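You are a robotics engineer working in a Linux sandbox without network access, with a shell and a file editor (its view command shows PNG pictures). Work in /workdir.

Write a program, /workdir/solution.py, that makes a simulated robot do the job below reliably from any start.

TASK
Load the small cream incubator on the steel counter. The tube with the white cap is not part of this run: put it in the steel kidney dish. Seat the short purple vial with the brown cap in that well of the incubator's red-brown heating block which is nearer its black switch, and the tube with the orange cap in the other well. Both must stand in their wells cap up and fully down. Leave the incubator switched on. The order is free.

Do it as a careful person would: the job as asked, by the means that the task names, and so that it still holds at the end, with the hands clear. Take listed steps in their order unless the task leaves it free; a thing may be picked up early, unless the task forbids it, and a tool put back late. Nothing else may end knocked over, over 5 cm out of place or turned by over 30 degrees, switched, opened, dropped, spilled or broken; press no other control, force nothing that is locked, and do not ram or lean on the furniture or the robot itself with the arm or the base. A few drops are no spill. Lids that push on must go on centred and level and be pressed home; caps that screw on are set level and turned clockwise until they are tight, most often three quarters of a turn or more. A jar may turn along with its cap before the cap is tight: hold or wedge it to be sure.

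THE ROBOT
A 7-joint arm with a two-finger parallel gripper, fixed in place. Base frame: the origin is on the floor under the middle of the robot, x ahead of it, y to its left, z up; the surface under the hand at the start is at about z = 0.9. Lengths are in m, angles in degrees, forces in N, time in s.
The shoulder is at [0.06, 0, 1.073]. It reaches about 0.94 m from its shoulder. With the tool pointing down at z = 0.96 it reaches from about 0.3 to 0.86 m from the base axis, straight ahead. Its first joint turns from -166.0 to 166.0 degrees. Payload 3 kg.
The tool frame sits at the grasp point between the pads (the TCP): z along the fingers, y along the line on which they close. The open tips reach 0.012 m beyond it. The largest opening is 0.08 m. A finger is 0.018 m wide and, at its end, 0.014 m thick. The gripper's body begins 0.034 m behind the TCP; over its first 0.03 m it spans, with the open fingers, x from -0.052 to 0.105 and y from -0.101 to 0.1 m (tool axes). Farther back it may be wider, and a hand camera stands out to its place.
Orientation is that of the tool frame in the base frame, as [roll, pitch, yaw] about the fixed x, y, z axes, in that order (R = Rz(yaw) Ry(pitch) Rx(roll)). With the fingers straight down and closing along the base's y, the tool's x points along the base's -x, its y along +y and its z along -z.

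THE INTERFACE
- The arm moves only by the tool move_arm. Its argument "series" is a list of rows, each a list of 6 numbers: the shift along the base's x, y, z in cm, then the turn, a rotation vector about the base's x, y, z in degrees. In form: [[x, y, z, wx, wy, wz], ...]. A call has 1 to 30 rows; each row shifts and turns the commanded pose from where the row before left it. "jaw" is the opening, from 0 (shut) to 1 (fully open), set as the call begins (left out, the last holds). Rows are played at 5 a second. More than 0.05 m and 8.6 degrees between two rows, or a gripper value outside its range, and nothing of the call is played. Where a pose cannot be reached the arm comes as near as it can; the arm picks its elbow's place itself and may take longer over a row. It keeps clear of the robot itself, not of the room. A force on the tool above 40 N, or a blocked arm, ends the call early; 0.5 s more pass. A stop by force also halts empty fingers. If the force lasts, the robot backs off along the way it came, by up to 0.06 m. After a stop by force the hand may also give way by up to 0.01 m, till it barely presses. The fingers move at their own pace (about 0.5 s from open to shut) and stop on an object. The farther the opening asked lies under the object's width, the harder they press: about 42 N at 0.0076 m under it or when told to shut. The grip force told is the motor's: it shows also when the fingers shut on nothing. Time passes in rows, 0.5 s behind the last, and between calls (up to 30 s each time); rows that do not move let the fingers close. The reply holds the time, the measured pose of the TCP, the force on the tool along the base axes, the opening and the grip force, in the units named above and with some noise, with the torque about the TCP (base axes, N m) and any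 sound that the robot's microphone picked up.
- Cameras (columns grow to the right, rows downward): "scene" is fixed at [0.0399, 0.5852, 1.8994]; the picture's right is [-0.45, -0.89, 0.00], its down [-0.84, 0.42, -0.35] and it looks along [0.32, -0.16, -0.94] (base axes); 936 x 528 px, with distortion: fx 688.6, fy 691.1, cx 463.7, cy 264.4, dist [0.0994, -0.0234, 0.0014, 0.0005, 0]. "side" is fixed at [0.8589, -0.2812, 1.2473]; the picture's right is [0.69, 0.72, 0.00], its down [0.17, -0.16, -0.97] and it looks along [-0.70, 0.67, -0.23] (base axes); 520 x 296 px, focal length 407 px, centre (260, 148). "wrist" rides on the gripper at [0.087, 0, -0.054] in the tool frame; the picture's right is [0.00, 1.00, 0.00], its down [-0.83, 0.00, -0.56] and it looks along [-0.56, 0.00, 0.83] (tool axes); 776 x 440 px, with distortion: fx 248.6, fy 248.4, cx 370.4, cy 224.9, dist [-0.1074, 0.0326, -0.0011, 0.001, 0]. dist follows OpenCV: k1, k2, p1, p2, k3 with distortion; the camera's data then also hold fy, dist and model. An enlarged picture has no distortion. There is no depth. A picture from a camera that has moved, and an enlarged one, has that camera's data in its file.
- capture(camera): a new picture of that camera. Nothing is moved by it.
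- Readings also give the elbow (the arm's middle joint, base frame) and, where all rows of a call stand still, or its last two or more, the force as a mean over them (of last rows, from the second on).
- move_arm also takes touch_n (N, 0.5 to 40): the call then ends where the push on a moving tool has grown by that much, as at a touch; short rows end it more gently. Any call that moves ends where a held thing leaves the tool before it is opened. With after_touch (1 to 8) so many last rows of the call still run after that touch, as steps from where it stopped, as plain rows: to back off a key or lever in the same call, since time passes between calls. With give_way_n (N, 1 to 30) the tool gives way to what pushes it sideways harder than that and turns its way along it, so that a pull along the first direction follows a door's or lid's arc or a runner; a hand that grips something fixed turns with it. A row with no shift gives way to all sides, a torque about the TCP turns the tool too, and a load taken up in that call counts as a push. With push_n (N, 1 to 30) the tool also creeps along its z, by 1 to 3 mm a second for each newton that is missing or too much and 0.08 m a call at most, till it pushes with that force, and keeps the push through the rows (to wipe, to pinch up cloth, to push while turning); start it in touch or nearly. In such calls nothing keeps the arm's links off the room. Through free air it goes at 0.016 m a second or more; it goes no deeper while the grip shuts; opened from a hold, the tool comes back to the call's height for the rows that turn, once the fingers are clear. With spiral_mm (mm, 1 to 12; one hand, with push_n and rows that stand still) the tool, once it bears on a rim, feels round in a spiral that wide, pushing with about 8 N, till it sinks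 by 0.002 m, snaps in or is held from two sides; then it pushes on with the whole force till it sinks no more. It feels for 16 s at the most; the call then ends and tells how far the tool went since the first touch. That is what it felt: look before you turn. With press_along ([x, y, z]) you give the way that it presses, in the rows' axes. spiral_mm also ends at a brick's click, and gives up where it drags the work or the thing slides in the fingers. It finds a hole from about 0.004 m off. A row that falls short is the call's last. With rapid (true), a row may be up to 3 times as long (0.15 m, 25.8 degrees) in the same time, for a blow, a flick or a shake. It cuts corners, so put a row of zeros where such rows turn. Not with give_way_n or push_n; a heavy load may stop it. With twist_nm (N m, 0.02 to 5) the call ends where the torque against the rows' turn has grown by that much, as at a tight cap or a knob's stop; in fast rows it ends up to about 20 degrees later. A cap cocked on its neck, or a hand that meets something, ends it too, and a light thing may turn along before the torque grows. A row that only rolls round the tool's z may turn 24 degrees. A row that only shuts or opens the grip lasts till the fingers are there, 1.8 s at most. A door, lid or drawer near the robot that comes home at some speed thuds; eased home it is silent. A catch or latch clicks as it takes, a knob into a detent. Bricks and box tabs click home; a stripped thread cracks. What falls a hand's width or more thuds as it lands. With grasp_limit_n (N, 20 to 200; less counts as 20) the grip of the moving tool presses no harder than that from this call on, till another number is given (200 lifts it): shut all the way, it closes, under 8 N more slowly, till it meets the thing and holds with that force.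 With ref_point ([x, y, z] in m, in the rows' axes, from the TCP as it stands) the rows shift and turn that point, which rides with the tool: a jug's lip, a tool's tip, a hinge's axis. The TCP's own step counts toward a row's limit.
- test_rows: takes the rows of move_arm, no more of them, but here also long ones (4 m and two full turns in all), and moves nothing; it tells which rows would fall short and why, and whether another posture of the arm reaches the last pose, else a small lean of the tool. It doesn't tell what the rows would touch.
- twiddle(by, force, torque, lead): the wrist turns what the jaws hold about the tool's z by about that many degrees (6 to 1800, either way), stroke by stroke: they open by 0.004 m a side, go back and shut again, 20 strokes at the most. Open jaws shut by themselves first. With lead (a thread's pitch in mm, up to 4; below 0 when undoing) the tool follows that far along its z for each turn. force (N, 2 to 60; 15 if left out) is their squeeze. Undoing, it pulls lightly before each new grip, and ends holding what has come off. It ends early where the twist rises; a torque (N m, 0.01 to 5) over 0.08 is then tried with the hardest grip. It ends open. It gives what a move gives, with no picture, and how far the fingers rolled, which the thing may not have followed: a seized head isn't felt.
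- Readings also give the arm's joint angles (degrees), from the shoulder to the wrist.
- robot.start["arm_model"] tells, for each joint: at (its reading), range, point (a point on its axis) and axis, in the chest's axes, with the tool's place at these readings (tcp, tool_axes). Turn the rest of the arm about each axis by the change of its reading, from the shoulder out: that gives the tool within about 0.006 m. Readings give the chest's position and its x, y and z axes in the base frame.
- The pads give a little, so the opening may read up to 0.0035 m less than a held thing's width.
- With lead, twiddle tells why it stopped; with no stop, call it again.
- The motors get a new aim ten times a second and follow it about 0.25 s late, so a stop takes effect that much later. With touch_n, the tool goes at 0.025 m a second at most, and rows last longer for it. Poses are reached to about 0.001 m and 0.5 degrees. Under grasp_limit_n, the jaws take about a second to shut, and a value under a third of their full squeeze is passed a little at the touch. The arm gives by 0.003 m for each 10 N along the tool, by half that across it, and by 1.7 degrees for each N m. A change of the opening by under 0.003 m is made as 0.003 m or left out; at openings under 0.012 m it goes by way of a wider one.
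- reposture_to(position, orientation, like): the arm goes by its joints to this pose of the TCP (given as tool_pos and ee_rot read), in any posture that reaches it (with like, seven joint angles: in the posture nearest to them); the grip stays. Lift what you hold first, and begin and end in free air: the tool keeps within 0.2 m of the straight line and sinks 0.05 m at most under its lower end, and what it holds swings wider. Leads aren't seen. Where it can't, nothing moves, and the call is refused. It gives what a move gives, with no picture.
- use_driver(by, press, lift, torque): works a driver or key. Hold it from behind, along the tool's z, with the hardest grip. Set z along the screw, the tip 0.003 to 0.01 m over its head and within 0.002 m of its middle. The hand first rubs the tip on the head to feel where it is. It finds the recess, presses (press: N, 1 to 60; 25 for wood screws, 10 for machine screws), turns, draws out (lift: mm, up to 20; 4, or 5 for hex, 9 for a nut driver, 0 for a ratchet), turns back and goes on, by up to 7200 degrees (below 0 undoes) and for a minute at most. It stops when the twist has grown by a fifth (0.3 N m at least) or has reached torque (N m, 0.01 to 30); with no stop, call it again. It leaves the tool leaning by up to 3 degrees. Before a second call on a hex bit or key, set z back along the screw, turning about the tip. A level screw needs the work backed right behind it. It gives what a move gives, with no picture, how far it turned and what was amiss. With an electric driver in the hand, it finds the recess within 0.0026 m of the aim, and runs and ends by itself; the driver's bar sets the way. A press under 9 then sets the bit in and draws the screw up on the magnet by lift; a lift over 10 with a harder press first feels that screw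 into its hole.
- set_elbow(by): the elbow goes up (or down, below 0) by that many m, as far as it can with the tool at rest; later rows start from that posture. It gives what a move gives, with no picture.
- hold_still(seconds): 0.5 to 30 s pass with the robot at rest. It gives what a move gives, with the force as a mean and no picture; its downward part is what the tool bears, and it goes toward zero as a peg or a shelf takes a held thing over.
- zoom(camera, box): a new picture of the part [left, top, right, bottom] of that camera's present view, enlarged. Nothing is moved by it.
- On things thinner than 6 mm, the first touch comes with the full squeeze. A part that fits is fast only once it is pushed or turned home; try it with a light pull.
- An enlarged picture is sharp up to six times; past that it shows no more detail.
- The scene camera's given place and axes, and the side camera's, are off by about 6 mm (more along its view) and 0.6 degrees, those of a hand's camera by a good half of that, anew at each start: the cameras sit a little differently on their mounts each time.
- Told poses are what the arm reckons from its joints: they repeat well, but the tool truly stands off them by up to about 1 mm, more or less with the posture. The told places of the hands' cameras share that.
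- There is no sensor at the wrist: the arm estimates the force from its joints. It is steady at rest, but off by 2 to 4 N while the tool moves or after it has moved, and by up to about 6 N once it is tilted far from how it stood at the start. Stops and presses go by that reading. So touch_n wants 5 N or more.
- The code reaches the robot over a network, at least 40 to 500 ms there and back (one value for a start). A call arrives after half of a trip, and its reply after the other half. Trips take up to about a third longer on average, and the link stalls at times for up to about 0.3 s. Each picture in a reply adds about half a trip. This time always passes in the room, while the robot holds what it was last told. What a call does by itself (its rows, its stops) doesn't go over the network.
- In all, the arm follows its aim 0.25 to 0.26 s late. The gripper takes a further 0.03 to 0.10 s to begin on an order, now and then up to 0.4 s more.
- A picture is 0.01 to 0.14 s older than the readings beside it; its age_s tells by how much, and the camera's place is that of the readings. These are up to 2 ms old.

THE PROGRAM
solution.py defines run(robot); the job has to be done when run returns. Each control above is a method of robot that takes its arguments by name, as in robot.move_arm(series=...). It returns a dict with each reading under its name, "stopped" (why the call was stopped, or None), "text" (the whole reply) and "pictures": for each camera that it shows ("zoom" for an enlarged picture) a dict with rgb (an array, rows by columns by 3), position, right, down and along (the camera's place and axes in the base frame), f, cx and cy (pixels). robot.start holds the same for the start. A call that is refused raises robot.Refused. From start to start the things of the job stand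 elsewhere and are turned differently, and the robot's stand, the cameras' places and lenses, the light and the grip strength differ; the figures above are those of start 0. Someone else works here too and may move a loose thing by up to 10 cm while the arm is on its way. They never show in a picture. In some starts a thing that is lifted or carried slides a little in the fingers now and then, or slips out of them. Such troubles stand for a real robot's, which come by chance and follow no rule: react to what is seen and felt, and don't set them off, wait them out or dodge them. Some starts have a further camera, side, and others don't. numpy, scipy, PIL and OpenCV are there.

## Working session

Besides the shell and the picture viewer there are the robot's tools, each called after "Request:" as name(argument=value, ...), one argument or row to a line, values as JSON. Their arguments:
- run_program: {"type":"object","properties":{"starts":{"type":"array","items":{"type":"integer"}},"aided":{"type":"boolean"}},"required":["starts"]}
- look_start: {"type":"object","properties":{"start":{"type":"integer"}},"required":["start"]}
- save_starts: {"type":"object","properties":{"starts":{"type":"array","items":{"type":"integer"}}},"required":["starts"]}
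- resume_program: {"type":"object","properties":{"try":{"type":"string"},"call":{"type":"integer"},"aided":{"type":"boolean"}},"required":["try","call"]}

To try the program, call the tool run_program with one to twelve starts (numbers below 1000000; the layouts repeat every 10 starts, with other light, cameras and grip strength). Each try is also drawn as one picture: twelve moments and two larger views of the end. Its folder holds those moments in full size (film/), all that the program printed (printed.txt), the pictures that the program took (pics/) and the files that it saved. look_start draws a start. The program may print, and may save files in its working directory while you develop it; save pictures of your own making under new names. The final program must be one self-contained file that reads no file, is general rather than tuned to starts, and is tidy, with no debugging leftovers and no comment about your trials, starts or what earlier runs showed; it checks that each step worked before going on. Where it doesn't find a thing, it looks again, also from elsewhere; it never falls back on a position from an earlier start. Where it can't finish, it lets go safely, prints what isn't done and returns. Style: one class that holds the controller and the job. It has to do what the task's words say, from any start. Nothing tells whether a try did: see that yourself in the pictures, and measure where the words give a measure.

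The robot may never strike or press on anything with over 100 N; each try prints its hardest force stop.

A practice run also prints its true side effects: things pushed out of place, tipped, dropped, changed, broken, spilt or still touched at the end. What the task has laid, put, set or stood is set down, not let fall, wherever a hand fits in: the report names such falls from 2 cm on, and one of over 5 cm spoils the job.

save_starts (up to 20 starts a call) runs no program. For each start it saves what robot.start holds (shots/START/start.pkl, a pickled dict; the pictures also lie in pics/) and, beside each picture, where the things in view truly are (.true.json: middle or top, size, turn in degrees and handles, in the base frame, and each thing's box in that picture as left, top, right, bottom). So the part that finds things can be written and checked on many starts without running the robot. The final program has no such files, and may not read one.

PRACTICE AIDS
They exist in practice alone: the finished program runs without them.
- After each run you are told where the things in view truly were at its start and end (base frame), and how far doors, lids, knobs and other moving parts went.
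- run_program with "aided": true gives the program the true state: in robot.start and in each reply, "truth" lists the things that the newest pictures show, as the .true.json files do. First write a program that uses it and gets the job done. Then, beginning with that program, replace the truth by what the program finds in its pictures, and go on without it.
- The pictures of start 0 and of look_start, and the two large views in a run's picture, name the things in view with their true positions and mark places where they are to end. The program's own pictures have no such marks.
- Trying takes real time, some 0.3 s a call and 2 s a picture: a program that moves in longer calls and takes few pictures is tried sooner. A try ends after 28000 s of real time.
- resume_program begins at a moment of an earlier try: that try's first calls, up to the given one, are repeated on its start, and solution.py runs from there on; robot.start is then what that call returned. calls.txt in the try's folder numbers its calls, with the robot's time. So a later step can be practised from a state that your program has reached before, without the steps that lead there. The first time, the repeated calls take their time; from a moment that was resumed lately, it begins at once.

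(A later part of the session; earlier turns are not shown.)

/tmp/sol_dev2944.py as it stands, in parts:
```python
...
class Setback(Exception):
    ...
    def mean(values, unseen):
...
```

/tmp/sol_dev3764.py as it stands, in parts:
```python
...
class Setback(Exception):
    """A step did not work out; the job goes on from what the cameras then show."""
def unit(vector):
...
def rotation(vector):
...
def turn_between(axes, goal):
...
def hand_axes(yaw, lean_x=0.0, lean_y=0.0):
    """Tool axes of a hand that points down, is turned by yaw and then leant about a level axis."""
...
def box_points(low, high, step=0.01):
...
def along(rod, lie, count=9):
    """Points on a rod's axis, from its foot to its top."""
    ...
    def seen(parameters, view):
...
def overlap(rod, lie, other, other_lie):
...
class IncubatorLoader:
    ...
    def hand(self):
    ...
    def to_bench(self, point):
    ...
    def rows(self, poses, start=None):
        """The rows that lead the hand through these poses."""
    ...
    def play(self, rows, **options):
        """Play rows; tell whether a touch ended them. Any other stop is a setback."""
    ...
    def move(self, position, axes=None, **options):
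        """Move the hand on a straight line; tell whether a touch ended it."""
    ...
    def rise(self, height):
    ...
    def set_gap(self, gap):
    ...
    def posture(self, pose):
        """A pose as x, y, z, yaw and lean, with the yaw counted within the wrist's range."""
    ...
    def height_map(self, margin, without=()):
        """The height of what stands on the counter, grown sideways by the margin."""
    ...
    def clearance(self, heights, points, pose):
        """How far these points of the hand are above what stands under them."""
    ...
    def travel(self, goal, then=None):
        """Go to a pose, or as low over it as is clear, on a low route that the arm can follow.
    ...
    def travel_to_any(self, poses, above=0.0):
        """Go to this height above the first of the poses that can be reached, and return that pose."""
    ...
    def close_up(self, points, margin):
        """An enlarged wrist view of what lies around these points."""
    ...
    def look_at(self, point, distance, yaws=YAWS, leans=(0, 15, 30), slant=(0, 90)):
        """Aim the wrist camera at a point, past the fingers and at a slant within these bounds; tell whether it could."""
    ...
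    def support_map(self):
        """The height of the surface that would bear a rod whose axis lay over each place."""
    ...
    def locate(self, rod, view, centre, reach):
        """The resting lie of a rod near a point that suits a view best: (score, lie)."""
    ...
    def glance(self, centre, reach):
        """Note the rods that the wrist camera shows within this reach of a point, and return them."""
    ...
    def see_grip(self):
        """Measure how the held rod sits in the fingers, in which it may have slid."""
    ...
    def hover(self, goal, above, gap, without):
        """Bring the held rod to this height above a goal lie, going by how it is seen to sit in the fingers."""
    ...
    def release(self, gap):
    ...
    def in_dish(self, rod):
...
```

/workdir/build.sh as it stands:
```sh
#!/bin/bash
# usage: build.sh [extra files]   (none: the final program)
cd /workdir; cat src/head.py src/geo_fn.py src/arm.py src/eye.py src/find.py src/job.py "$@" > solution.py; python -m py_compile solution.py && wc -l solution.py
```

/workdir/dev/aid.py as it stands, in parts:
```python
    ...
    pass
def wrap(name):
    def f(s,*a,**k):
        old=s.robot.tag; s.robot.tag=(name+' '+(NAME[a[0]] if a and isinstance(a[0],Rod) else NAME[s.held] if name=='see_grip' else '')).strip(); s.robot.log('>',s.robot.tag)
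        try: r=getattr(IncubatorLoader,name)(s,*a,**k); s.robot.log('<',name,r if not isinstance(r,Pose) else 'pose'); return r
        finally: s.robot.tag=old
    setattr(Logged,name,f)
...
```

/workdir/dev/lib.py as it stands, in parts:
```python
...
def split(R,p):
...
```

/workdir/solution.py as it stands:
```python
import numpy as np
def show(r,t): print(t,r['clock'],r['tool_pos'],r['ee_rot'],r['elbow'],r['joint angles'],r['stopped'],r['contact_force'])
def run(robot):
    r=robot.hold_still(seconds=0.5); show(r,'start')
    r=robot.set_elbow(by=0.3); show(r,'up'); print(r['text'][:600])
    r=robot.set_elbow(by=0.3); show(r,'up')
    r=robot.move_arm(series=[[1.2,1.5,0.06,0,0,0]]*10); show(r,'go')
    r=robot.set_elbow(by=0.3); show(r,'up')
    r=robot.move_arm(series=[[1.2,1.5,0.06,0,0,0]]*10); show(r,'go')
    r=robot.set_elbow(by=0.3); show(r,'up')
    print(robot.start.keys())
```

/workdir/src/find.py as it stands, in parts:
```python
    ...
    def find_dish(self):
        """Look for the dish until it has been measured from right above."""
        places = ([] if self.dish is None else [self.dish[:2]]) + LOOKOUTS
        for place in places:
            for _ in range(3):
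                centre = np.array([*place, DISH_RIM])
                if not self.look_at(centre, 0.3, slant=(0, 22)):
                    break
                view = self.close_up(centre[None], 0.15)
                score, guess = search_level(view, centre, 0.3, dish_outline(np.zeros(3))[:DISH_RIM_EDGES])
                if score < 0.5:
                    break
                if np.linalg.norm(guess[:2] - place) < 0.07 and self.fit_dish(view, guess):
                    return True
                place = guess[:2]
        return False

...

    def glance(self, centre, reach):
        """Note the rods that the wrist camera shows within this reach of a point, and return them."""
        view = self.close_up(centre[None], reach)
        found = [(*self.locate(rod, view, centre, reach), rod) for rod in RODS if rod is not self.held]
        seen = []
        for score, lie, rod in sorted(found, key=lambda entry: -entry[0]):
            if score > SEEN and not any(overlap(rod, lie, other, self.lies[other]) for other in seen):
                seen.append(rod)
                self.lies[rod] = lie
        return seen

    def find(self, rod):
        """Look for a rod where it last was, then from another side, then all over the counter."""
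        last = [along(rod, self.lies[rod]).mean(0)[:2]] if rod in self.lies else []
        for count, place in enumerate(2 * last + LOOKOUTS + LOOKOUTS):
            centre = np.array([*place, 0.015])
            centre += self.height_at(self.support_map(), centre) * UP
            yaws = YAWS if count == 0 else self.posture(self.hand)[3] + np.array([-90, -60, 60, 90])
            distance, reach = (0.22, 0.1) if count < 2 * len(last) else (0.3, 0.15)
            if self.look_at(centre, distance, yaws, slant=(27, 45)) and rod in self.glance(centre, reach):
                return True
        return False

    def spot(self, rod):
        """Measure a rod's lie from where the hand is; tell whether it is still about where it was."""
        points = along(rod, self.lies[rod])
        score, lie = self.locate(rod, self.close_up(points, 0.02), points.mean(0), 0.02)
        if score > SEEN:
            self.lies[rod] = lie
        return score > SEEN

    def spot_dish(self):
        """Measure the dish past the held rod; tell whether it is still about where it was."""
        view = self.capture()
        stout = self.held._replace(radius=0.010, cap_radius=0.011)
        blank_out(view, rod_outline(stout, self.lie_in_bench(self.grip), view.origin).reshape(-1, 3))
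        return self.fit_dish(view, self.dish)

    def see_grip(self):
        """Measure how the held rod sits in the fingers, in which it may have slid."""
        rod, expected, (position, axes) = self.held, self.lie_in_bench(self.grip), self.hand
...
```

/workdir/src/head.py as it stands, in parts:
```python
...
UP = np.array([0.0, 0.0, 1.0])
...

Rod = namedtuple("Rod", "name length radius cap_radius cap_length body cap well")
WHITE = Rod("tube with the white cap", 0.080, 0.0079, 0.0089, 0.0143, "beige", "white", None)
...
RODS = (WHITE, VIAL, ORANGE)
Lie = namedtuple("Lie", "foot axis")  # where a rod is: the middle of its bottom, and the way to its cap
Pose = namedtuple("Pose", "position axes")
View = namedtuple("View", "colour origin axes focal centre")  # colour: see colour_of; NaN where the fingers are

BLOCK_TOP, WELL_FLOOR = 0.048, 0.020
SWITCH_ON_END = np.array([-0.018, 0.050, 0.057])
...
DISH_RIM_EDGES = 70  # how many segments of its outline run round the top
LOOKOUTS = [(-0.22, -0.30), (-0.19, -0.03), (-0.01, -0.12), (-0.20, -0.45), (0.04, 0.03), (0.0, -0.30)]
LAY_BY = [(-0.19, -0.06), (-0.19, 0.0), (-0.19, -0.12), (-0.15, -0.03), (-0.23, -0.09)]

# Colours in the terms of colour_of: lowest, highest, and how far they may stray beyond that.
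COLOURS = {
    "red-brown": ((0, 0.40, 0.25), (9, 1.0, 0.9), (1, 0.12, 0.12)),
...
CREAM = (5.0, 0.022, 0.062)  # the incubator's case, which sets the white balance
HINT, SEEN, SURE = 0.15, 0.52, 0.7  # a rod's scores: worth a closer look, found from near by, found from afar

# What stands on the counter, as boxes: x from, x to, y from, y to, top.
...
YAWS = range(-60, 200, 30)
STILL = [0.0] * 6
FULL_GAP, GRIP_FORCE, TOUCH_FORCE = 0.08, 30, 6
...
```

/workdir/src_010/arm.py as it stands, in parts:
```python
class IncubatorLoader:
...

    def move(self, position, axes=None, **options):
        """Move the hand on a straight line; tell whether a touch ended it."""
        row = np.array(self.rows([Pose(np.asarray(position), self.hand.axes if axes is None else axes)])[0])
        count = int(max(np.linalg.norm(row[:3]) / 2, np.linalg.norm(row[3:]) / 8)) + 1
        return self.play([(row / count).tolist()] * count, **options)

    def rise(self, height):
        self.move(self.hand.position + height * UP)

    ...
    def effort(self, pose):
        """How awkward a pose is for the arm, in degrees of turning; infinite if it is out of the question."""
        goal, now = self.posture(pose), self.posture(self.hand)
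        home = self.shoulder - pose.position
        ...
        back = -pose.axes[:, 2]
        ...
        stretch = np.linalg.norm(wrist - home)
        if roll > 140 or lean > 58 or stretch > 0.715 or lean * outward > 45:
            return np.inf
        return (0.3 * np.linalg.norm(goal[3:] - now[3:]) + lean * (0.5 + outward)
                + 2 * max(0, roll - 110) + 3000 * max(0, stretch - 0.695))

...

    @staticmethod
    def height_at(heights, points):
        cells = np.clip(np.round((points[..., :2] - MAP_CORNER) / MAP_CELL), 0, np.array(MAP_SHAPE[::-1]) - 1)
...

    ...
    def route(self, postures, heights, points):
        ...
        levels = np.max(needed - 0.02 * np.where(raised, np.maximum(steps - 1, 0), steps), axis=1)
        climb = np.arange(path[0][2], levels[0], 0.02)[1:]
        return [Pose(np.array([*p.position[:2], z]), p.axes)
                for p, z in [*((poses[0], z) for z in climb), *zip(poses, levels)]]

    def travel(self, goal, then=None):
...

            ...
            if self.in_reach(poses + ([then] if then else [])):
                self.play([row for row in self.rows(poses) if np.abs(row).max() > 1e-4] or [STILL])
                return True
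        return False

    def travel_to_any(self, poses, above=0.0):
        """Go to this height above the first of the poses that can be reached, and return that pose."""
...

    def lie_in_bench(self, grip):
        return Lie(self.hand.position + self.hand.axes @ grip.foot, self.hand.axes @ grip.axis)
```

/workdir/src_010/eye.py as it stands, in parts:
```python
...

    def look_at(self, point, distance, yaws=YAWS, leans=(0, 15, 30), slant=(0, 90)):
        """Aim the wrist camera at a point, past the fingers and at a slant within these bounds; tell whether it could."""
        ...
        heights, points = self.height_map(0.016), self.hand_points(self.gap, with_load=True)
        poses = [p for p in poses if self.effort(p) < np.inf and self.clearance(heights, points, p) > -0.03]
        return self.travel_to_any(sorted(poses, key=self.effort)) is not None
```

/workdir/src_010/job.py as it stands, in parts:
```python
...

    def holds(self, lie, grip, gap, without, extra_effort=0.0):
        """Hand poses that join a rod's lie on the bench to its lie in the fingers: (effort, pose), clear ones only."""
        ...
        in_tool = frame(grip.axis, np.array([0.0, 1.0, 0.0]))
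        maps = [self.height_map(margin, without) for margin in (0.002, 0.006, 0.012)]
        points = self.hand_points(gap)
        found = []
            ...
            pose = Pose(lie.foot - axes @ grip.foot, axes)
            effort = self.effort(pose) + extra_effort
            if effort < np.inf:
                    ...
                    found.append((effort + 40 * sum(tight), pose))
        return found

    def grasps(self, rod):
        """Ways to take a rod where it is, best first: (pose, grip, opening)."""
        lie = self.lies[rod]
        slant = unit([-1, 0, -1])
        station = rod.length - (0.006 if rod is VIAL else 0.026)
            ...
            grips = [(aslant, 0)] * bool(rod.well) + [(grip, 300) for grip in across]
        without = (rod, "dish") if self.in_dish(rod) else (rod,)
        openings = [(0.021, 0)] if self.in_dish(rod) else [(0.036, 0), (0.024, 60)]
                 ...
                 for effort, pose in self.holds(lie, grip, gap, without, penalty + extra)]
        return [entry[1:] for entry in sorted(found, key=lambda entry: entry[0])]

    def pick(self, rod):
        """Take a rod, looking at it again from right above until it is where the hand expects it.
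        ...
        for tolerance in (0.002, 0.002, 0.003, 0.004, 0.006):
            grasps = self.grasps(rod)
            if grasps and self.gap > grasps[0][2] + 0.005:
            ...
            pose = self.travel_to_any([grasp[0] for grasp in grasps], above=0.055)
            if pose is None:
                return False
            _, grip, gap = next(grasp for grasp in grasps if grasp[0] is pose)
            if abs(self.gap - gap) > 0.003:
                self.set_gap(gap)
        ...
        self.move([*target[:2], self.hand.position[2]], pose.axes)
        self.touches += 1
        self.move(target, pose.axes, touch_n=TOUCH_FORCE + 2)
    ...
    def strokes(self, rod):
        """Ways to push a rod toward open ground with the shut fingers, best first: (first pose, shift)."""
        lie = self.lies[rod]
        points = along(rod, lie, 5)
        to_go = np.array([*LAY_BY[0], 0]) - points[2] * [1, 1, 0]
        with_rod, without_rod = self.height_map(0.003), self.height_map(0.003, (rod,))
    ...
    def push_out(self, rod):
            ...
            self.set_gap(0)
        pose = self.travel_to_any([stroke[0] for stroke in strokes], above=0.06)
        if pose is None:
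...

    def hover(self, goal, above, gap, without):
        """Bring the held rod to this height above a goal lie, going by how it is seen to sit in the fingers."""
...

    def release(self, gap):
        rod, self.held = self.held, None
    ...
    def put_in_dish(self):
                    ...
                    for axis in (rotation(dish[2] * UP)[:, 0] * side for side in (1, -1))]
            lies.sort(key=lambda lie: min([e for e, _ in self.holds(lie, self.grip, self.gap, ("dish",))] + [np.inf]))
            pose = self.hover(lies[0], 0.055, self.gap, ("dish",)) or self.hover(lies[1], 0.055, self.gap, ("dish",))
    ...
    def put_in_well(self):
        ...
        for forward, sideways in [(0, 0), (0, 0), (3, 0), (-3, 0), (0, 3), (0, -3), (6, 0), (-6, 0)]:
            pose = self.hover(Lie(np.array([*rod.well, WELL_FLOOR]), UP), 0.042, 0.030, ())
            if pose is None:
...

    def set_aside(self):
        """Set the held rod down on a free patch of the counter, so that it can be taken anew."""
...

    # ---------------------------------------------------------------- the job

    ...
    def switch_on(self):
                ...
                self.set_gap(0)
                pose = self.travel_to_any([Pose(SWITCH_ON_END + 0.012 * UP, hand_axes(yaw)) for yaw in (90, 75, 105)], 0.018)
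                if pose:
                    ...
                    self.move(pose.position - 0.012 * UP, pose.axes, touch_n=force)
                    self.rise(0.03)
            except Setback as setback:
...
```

View /workdir/v/a.png

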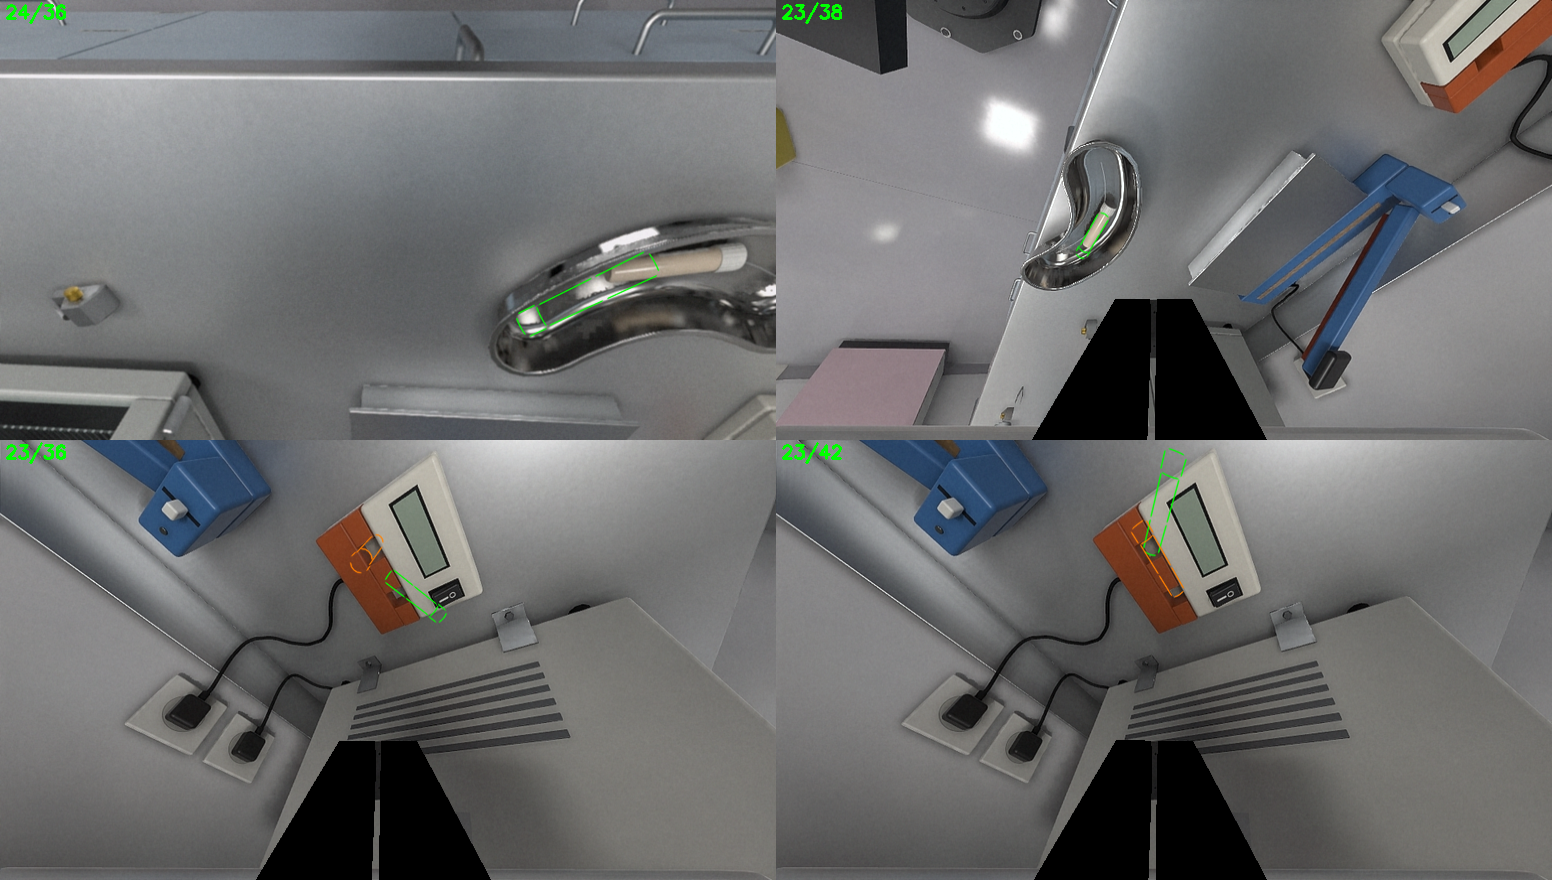

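```bash
cd /workdir; cat > dev/sub.py <<'EOF'
def sub(f,a,b,n=1):
    s=open(f).read(); assert s.count(a)>=1,(f,a); assert n==0 or s.count(a)==n,(f,a,s.count(a)); open(f,'w').write(s.replace(a,b))
def between(f,a,b,new):
    s=open(f).read(); i=s.index(a); j=s.index(b,i); open(f,'w').write(s[:i]+new+s[j:])
H,G,A,E,F,J=[f'/workdir/src/{n}.py' for n in 'head geo_fn arm eye find job'.split()]
EOF
cd dev; python - <<'EOF'
from sub import *
between(H,'Rod = namedtuple','RODS =','''# A rod is a tube or the vial. `seen` is the score from which a close look counts as having found it.
Rod = namedtuple("Rod", "name length radius cap_radius cap_length body cap seen well")
WHITE = Rod("tube with the white cap", 0.080, 0.0079, 0.0089, 0.0143, "beige", "white", 0.6, None)
VIAL = Rod("purple vial", 0.052, 0.0066, 0.0080, 0.0154, "purple", "brown", 0.45, (0.021, 0.030))
ORANGE = Rod("tube with the orange cap", 0.080, 0.0079, 0.0089, 0.0143, "beige", "orange", 0.6, (0.021, -0.030))
''')
sub(H,'''HINT, SEEN, SURE = 0.15, 0.52, 0.7  # a rod's scores: worth a closer look, found from near by, found from afar
''','')
between(H,'LOOKOUTS =','\n# Colours','''LOOKOUTS = [(-0.19, -0.04), (-0.21, -0.26), (-0.01, -0.12), (-0.20, -0.45), (0.04, 0.03), (0.0, -0.30)]
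OPEN_GROUND = np.array([-0.18, -0.05, 0.0])  # the middle of the free part of the counter
''')
# ---- arm
between(A,'    def move(self','    def rise','''    def move(self, position, axes=None, step=0.02, **options):
        """Move the hand on a straight line; tell whether a touch ended it."""
        row = np.array(self.rows([Pose(np.asarray(position), self.hand.axes if axes is None else axes)])[0])
        count = int(max(np.linalg.norm(row[:3]) / (100 * step), np.linalg.norm(row[3:]) / 8)) + 1
        return self.play([(row / count).tolist()] * count, **options)

    def feel(self, position, axes=None, force=TOUCH_FORCE):
        """Move the hand slowly until it touches something; tell whether it did."""
        return self.move(position, axes, step=0.0025, touch_n=force)

    def keep_elbow_up(self):
        """Lift the elbow if it has swung out to one side, where the forearm could meet the furniture."""
        wrist = self.hand.position - 0.2 * self.hand.axes[:, 2]
        sideways = unit(np.cross(UP, wrist - self.shoulder))
        if abs((self.to_bench(self.reading["elbow"]) - self.shoulder) @ sideways) > 0.13:
            self.reading = self.robot.set_elbow(by=0.3)

''')
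sub(A,'''        if roll > 140 or lean > 58 or stretch > 0.715 or lean * outward > 45:
            return np.inf
        return (0.3 * np.linalg.norm(goal[3:] - now[3:]) + lean * (0.5 + outward)
                + 2 * max(0, roll - 110) + 3000 * max(0, stretch - 0.695))''','''        if roll > 140 or lean > 58 or lean * outward > 45 or not 0.18 < stretch < 0.715:
            return np.inf
        return (0.3 * np.linalg.norm(goal[3:] - now[3:]) + lean * (0.5 + outward) + 2 * max(0, roll - 110)
                + 3000 * max(0, stretch - 0.695) + 1000 * max(0, 0.28 - stretch))''')
sub(A,'''    @staticmethod
    def height_at''','''    def height_maps(self, without=()):
        return [self.height_map(margin, without) for margin in (0.002, 0.006, 0.012)]

    @staticmethod
    def height_at''')
sub(A,'''                self.play([row for row in self.rows(poses) if np.abs(row).max() > 1e-4] or [STILL])
                return True
        return False
''','''                self.follow(poses)
                return True
        return False

    def follow(self, poses):
        """Lead the hand through these poses in short legs, and see to the elbow between them."""
        for leg in np.array_split(np.arange(len(poses)), len(poses) // 12 + 1):
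            self.play(self.rows([poses[i] for i in leg]))
            position, axes = poses[leg[-1]]
            if np.linalg.norm(self.hand.position - position) > 0.012 or np.linalg.norm(turn_between(self.hand.axes, axes)) > 6:
                raise Setback("the arm could not follow its route")
            self.keep_elbow_up()
''')
sub(A,'''        climb = np.arange(path[0][2], levels[0], 0.02)[1:]
        return [Pose(np.array([*p.position[:2], z]), p.axes)
                for p, z in [*((poses[0], z) for z in climb), *zip(poses, levels)]]''','''        climb = np.linspace(path[0][2], levels[0], int(np.ceil((levels[0] - path[0][2]) / 0.02)) + 1)[1:]
        return [Pose(np.array([*p.position[:2], z]), p.axes)
                for p, z in [*((poses[0], z) for z in climb), *zip(poses[1:], levels[1:])]]''')
sub(E,'leans=(0, 15, 30), slant','leans=(-15, 0, 15, 30), slant')
# ---- find
between(F,'    def glance(','    def spot(self','''    def glance(self, centre, reach):
        """Look for all rods within this reach of a point; give the score and lie of each that has a place to itself."""
        view = self.close_up(centre[None], reach)
        found = [(*self.locate(rod, view, centre, reach), rod) for rod in RODS if rod is not self.held]
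        sightings = {}
        for score, lie, rod in sorted(found, key=lambda entry: -entry[0]):
            if score > 0.2 and not any(overlap(rod, lie, other, seen[1]) for other, seen in sightings.items()):
                sightings[rod] = score, lie
                if score > rod.seen + 0.15:
                    self.lies[rod] = lie
        return sightings

    def find(self, rod):
        """Look for a rod where it last was, then all over the counter, and closely at whatever resembles it."""
        leads = [Lead(promise, place, False) for promise in (0.35, 0.1) for place in LOOKOUTS]
        if rod in self.lies:
            leads += [Lead(promise, along(rod, self.lies[rod]).mean(0)[:2], True) for promise in (2, 0.5)]
        for count in range(30):
            if not leads:
                break
            leads.sort(key=lambda lead: -lead.promise)
            _, place, close = leads.pop(0)
            centre = np.array([*place, 0.015])
            centre += self.height_at(self.support_map(), centre) * UP
            yaws = YAWS if count == 0 else self.posture(self.hand)[3] + np.array([-90, -60, -30, 30, 60, 90])
            if not self.look_at(centre, 0.22 if close else 0.3, yaws, slant=(27, 45)):
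                continue
            score, lie = self.glance(centre, 0.1 if close else 0.15).get(rod, (0, None))
            if lie is None:
                continue
            middle = along(rod, lie).mean(0)[:2]
            centred = close and np.linalg.norm(middle - place) < 0.04
            if score > rod.seen + (0 if centred else 0.15):
                self.lies[rod] = lie
                return True
            if not centred:
                leads.append(Lead(score, middle, True))
        return False

''')
sub(F,'SEEN','rod.seen',2)
sub(H,'''View = namedtuple''','''Lead = namedtuple("Lead", "promise place close")  # a place to look at
View = namedtuple''')
sub(F,'''+ LOOKOUTS
        for place in places:''','''+ sorted(LOOKOUTS, key=lambda place: place[0])
        for place in places:''')
# ---- job
sub(J,'def holds(self, lie, grip, gap, without, extra_effort=0.0):','def holds(self, lie, grip, gap, maps):')
sub(J,'''        maps = [self.height_map(margin, without) for margin in (0.002, 0.006, 0.012)]
''','')
sub(J,'effort = self.effort(pose) + extra_effort','effort = self.effort(pose)')
sub(J,'''        return found

    def grasps(self, rod):
        """Ways to take a rod where it is, best first: (pose, grip, opening)."""
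        lie = self.lies[rod]
''','''        return sorted(found, key=lambda entry: entry[0])

    def grasps(self, rod, lie, maps, openings=(0.036, 0.024)):
        """Ways to take a rod that lies like this, best first: (effort, pose, grip, opening)."""
''')
between(J,'''        without = (rod, "dish")''','    def pick','''        found = [(effort + penalty + 5000 * (openings[0] - gap), pose, grip, gap)
                 for grip, penalty in grips for gap in openings for effort, pose in self.holds(lie, grip, gap, maps)]
        return sorted(found, key=lambda entry: entry[0])

''')
between(J,'            grasps = self.grasps(rod)','            if abs(self.gap - gap)','''            if self.in_dish(rod):
                grasps = self.grasps(rod, self.lies[rod], self.height_maps((rod, "dish")), openings=(0.021,))
            else:
                grasps = self.grasps(rod, self.lies[rod], self.height_maps((rod,)))
            if grasps and self.gap > grasps[0][3] + 0.005:
                self.set_gap(grasps[0][3])
            chosen = self.travel_to_any(grasps, above=0.055)
            if chosen is None:
                return False
            _, pose, grip, gap = chosen
''')
between(A,'    def travel_to_any','    def lie_in_bench','''    def travel_to_any(self, options, above=0.0):
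        """Of options that begin with an effort and a pose, go to this height above the easiest in reach, and return it."""
        for option in sorted(options, key=lambda option: option[0])[:8]:
            effort, pose = option[:2]
            if effort < np.inf and self.travel(Pose(pose.position + above * UP, pose.axes), pose if above else None):
                return option
        return None

''')
sub(E,'''        poses = [p for p in poses if self.effort(p) < np.inf and self.clearance(heights, points, p) > -0.03]
        return self.travel_to_any(sorted(poses, key=self.effort)) is not None''','''        options = [(self.effort(pose), pose) for pose in poses if self.clearance(heights, points, pose) > -0.03]
        return self.travel_to_any(options) is not None''')
sub(J,'''        return sorted(found, key=lambda entry: entry[0])

    def grasps''','''        return found

    def grasps''')
sub(J,'best first: (first pose, shift)','as (effort, first pose, shift)')
sub(J,'to_go = np.array([*LAY_BY[0], 0]) - points[2] * [1, 1, 0]','to_go = OPEN_GROUND - points[2] * [1, 1, 0]')
sub(J,'''        return [entry[1:] for entry in sorted(found, key=lambda entry: entry[0])]

    def push_out''','''        return found

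    def push_out''')
between(J,'        pose = self.travel_to_any([stroke[0]','        self.touches += 1','''        chosen = self.travel_to_any(strokes, above=0.06)
        if chosen is None:
            return False
        _, pose, shift = chosen
''')
between(J,'    def hover(','    def release','''    def hover(self, goals, above, gap, without=()):
        """Bring the held rod to this height above one of some lies, going by how it is seen to sit in the fingers.

        Gives the pose that sets it down there, or None if there is no way to.
        """
        maps = self.height_maps(without)
        for _ in range(5):
            chosen = self.travel_to_any([(*hold, goal) for goal in goals for hold in self.holds(goal, self.grip, gap, maps)], above)
            if chosen is None:
                return None
            expected = along(self.held, self.grip)
            self.see_grip()
            if np.abs(along(self.held, self.grip) - expected).max() < 0.002:
                break
        _, pose, goal = chosen
        return Pose(goal.foot - pose.axes @ self.grip.foot, pose.axes)

    def lower(self, pose):
        """Lower the held rod onto a pose until it touches; tell how far above the pose that was."""
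        self.move([*pose.position[:2], self.hand.position[2]], pose.axes)
        touched = self.feel(pose.position - 0.006 * UP, pose.axes)
        return self.hand.position[2] - pose.position[2] if touched else 0.0

''')
between(J,'            lies.sort(key=lambda lie: min','            if pose is None','''            pose = self.hover(lies, 0.055, self.gap, ("dish",))
''')
sub(J,'self.hover(Lie(np.array([*rod.well, WELL_FLOOR]), UP), 0.042, 0.030, ())','self.hover([Lie(np.array([*rod.well, WELL_FLOOR]), UP)], 0.042, 0.030)')
between(J,'    def set_aside','    # ---------------------------------------------------------------- the job','''    def lay_bys(self):
        """Lies on the free part of the counter for the held rod, first those in which it is easiest to take anew."""
        rod, maps, crowded = self.held, self.height_maps(), self.height_map(0.025)
        found = []
        for spot in box_points(OPEN_GROUND - [0.04, 0.15, 0], OPEN_GROUND + [0.04, 0.09, 0], 0.04):
            lying = [Lie(spot + rod.cap_radius * UP - rod.length / 2 * axis, axis)
                     for axis in (rotation(yaw * UP)[:, 0] for yaw in range(0, 360, 45))]
            for lie in lying + [Lie(spot, UP)] * (rod is VIAL):
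                holds = [] if self.height_at(crowded, along(rod, lie)).any() else self.holds(lie, self.grip, 0.030, maps)
                if holds:
                    retake = min([grasp[0] for grasp in self.grasps(rod, lie, maps, openings=(0.036,))], default=1000)
                    found.append((min(hold[0] for hold in holds) + retake + 100 * np.linalg.norm(spot - OPEN_GROUND), lie))
        return [lie for _, lie in sorted(found, key=lambda entry: entry[0])]

    def set_aside(self):
        """Set the held rod down on the counter, so that it can be taken anew."""
        for lie in self.lay_bys()[:8]:
            pose = self.hover([lie], 0.04, 0.030)
            if pose:
                self.lower(pose)
                self.release(0.030)
                return
        raise Setback(f"there is no place to set the {self.held.name} down")

''')
between(J,'                pose = self.travel_to_any([Pose(SWITCH_ON_END','                    self.rise(0.03)','''                poses = [Pose(SWITCH_ON_END + 0.012 * UP, hand_axes(yaw)) for yaw in (90, 75, 105)]
                chosen = self.travel_to_any(list(enumerate(poses)), above=0.018)
                if chosen:
                    position, axes = chosen[1]
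                    self.touches += 1
                    self.move(position + 0.014 * UP, axes)
                    self.feel(position - 0.012 * UP, axes, force)
''')
EOF
cd ..; sed -i "s/def wrap(name):/def wrap(name):/; s/r if not isinstance(r,Pose) else 'pose'/r/" dev/aid.py; ./build.sh dev/aid.py; grep -n "LAY_BY\|SEEN" solution.py
```

```text
1267 solution.py
```

Request:
run_program(
  starts=[22,23,24],
  aided=true,
)

```text
start 22: the program ran to its end; ended at 239 s after 172 calls; force stops 0; side effects: none; picture: runs/012_start22/film.png
truly, at the start (base frame, m): counterweight tube middle [0.626, 0.375, 0.956], turned -180.0 degrees; kidney dish middle [0.397, 0.074, 0.921], turned -11.0 degrees; spore test vial middle [0.34, 0.197, 0.926], turned 93.0 degrees; incubator left well top [0.631, 0.4, 0.92], turned -90.0 degrees; cell fluid tube middle [0.36, 0.31, 0.908], turned -90.0 degrees; incubator right well top [0.631, 0.34, 0.92], turned -90.0 degrees; incubator switch middle [0.577, 0.42, 0.953], turned to -12.0 degrees (shut -12.0, open 12.0); sealer arm middle [0.75, 0.031, 1.048], turned to -24.0 degrees (shut -24.0, open 0.0); sealing time slider middle [0.738, 0.22, 1.008], slid to 0.012 (shut 0.0, open 0.024); heat sealer middle [0.673, 0.06, 0.95], turned -90.0 degrees
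truly, at the end (base frame, m): counterweight tube middle [0.395, 0.057, 0.912], turned 80.0 degrees; kidney dish middle [0.397, 0.073, 0.921], turned -11.0 degrees; spore test vial middle [0.632, 0.399, 0.946], turned 115.0 degrees; incubator left well top [0.631, 0.4, 0.92], turned -90.0 degrees; cell fluid tube middle [0.631, 0.339, 0.96], turned 141.0 degrees; incubator right well top [0.631, 0.34, 0.92], turned -90.0 degrees; incubator switch middle [0.578, 0.42, 0.953], turned to 12.0 degrees (shut -12.0, open 12.0); sealing time slider middle [0.738, 0.22, 1.008], slid to 0.012 (shut 0.0, open 0.024); spore incubator middle [0.61, 0.37, 0.924], turned -90.0 degrees; sealer arm middle [0.75, 0.031, 1.048], turned to -24.0 degrees (shut -24.0, open 0.0); autoclave program dial middle [0.389, 0.585, 1.155], turned to 0.0 degrees (shut 0.0, open 140.0); autoclave start key middle [0.397, 0.573, 1.065], slid to -0.0 (shut 0.0, open 0.003); autoclave stop key middle [0.397, 0.573, 1.03], slid to -0.0 (shut 0.0, open 0.003); heat sealer middle [0.673, 0.06, 0.95], turned -90.0 degrees; autoclave switch middle [0.395, 0.573, 0.971], turned to 12.0 degrees (shut -12.0, open 12.0)
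truly, parts that move: incubator switch turns from -12 (shut) to 12 (open) degrees: -12 at the start, -12 to 12 on the way, 12 at the end; sealer arm turns from -24 (shut) to 0 (open) degrees: -24 at the start, -24 to -24 on the way, -24 at the end; sealing time slider slides from 0 (shut) to 24 (open) mm: 12 at the start, 12 to 12 on the way, 12 at the end; autoclave program dial turns from 0 (shut) to 140 (open) degrees: 0 at the start, 0 to 0 on the way, 0 at the end; autoclave start key slides from 0 (shut) to 3 (open) mm: -0 at the start, -0 to -0 on the way, -0 at the end; autoclave stop key slides from 0 (shut) to 3 (open) mm: -0 at the start, -0 to -0 on the way, -0 at the end; autoclave switch turns from -12 (shut) to 12 (open) degrees: 12 at the start, 12 to 12 on the way, 12 at the end; indicator drawer slides from 0 (shut) to 460 (open) mm: 0 at the start, 0 to 0 on the way, 0 at the end
Setback: the tube with the orange cap is no longer where it was.
{'the white-capped tube is in the dish': True, 'the incubator is on': True, 'the vial is in its well': np.True_, 'the orange-capped tube is in its well': np.True_}

start 23: the program ran to its end; ended at 230 s after 158 calls; force stops 0; side effects: none; picture: runs/012_start23/film.png
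truly, at the start (base frame, m): counterweight tube middle [0.726, 0.275, 0.956], turned -180.0 degrees; kidney dish middle [0.44, -0.141, 0.921], turned 88.0 degrees; spore test vial middle [0.416, 0.177, 0.926], turned 39.0 degrees; incubator left well top [0.731, 0.3, 0.92], turned -90.0 degrees; cell fluid tube middle [0.46, 0.21, 0.908], turned -90.0 degrees; incubator right well top [0.731, 0.24, 0.92], turned -90.0 degrees; incubator switch middle [0.676, 0.32, 0.953], turned to -12.0 degrees (shut -12.0, open 12.0); autoclave program dial middle [0.489, 0.485, 1.155], turned to 0.0 degrees (shut 0.0, open 140.0); autoclave lock lever middle [0.467, 0.578, 1.115], turned to 0.0 degrees (shut 0.0, open 90.0); autoclave start key middle [0.496, 0.473, 1.065], slid to -0.0 (shut 0.0, open 0.003); autoclave stop key middle [0.496, 0.473, 1.03], slid to -0.0 (shut 0.0, open 0.003); autoclave switch middle [0.495, 0.473, 0.971], turned to 12.0 degrees (shut -12.0, open 12.0); autoclave door middle [0.494, 0.723, 1.09], turned to 0.0 degrees (shut 0.0, open 105.0)
truly, at the end (base frame, m): counterweight tube middle [0.457, -0.14, 0.912], turned 178.0 degrees; kidney dish middle [0.442, -0.141, 0.921], turned 88.0 degrees; spore test vial middle [0.731, 0.3, 0.946], turned 58.0 degrees; incubator left well top [0.731, 0.3, 0.92], turned -90.0 degrees; cell fluid tube middle [0.728, 0.238, 0.96], turned 118.0 degrees; incubator right well top [0.731, 0.24, 0.92], turned -90.0 degrees; incubator switch middle [0.677, 0.32, 0.953], turned to 12.0 degrees (shut -12.0, open 12.0); spore incubator middle [0.71, 0.27, 0.924], turned -90.0 degrees; sealing time slider middle [0.838, 0.12, 1.008], slid to 0.012 (shut 0.0, open 0.024); autoclave program dial middle [0.489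, 0.485, 1.155], turned to 0.0 degrees (shut 0.0, open 140.0); autoclave start key middle [0.496, 0.473, 1.065], slid to -0.0 (shut 0.0, open 0.003); autoclave stop key middle [0.496, 0.473, 1.03], slid to -0.0 (shut 0.0, open 0.003); sealer arm middle [0.85, -0.069, 1.048], turned to -24.0 degrees (shut -24.0, open 0.0); autoclave switch middle [0.495, 0.473, 0.971], turned to 12.0 degrees (shut -12.0, open 12.0); heat sealer middle [0.773, -0.04, 0.95], turned -90.0 degrees; autoclave lock lever middle [0.467, 0.578, 1.115], turned to 0.0 degrees (shut 0.0, open 90.0)
truly, parts that move: incubator switch turns from -12 (shut) to 12 (open) degrees: -12 at the start, -12 to 12 on the way, 12 at the end; autoclave program dial turns from 0 (shut) to 140 (open) degrees: 0 at the start, 0 to 0 on the way, 0 at the end; autoclave lock lever turns from 0 (shut) to 90 (open) degrees: 0 at the start, 0 to 0 on the way, 0 at the end; autoclave start key slides from 0 (shut) to 3 (open) mm: -0 at the start, -0 to -0 on the way, -0 at the end; autoclave stop key slides from 0 (shut) to 3 (open) mm: -0 at the start, -0 to -0 on the way, -0 at the end; autoclave switch turns from -12 (shut) to 12 (open) degrees: 12 at the start, 12 to 12 on the way, 12 at the end; autoclave door turns from 0 (shut) to 105 (open) degrees: 0 at the start, 0 to 0 on the way, 0 at the end; sealing time slider slides from 0 (shut) to 24 (open) mm: 12 at the start, 12 to 12 on the way, 12 at the end
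{'the white-capped tube is in the dish': True, 'the incubator is on': True, 'the vial is in its well': np.True_, 'the orange-capped tube is in its well': np.True_}

start 24: the program ran to its end; ended at 191 s after 150 calls; force stops 0; side effects: none; picture: runs/012_start24/film.png
truly, at the start (base frame, m): counterweight tube middle [0.626, 0.375, 0.956], turned -180.0 degrees; kidney dish middle [0.412, 0.133, 0.921], turned -77.0 degrees; spore test vial middle [0.33, 0.365, 0.926], turned 175.0 degrees; incubator left well top [0.631, 0.4, 0.92], turned -90.0 degrees; cell fluid tube middle [0.36, 0.31, 0.908], turned -90.0 degrees; incubator right well top [0.631, 0.34, 0.92], turned -90.0 degrees; incubator switch middle [0.576, 0.42, 0.953], turned to -12.0 degrees (shut -12.0, open 12.0); autoclave program dial middle [0.389, 0.585, 1.155], turned to 0.0 degrees (shut 0.0, open 140.0); autoclave start key middle [0.396, 0.573, 1.065], slid to -0.0 (shut 0.0, open 0.003); autoclave stop key middle [0.396, 0.573, 1.03], slid to -0.0 (shut 0.0, open 0.003); autoclave switch middle [0.395, 0.573, 0.971], turned to 12.0 degrees (shut -12.0, open 12.0); autoclave lock lever middle [0.367, 0.678, 1.115], turned to 0.0 degrees (shut 0.0, open 90.0)
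truly, at the end (base frame, m): counterweight tube middle [0.398, 0.129, 0.912], turned -168.0 degrees; kidney dish middle [0.413, 0.133, 0.921], turned -77.0 degrees; spore test vial middle [0.632, 0.4, 0.946], turned -168.0 degrees; incubator left well top [0.631, 0.4, 0.92], turned -90.0 degrees; cell fluid tube middle [0.63, 0.339, 0.96], turned 140.0 degrees; incubator right well top [0.631, 0.34, 0.92], turned -90.0 degrees; incubator switch middle [0.577, 0.42, 0.953], turned to 12.0 degrees (shut -12.0, open 12.0); sealing time slider middle [0.738, 0.22, 1.008], slid to 0.012 (shut 0.0, open 0.024); spore incubator middle [0.61, 0.37, 0.924], turned -90.0 degrees; autoclave program dial middle [0.389, 0.585, 1.155], turned to 0.0 degrees (shut 0.0, open 140.0); sealer arm middle [0.75, 0.031, 1.048], turned to -24.0 degrees (shut -24.0, open 0.0); autoclave start key middle [0.396, 0.573, 1.065], slid to -0.0 (shut 0.0, open 0.003); autoclave stop key middle [0.396, 0.573, 1.03], slid to -0.0 (shut 0.0, open 0.003); heat sealer middle [0.673, 0.06, 0.95], turned -90.0 degrees; autoclave switch middle [0.395, 0.573, 0.971], turned to 12.0 degrees (shut -12.0, open 12.0)
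truly, parts that move: incubator switch turns from -12 (shut) to 12 (open) degrees: -12 at the start, -12 to 12 on the way, 12 at the end; autoclave program dial turns from 0 (shut) to 140 (open) degrees: 0 at the start, 0 to 0 on the way, 0 at the end; autoclave start key slides from 0 (shut) to 3 (open) mm: -0 at the start, -0 to -0 on the way, -0 at the end; autoclave stop key slides from 0 (shut) to 3 (open) mm: -0 at the start, -0 to -0 on the way, -0 at the end; autoclave switch turns from -12 (shut) to 12 (open) degrees: 12 at the start, 12 to 12 on the way, 12 at the end; autoclave lock lever turns from 0 (shut) to 90 (open) degrees: 0 at the start, 0 to 0 on the way, 0 at the end; sealing time slider slides from 0 (shut) to 24 (open) mm: 12 at the start, 12 to 12 on the way, 12 at the end; sealer arm turns from -24 (shut) to 0 (open) degrees: -24 at the start, -24 to -24 on the way, -24 at the end
Setback: the purple vial slipped out of the fingers.
{'the white-capped tube is in the dish': True, 'the incubator is on': True, 'the vial is in its well': np.True_, 'the orange-capped tube is in its well': np.True_}
```

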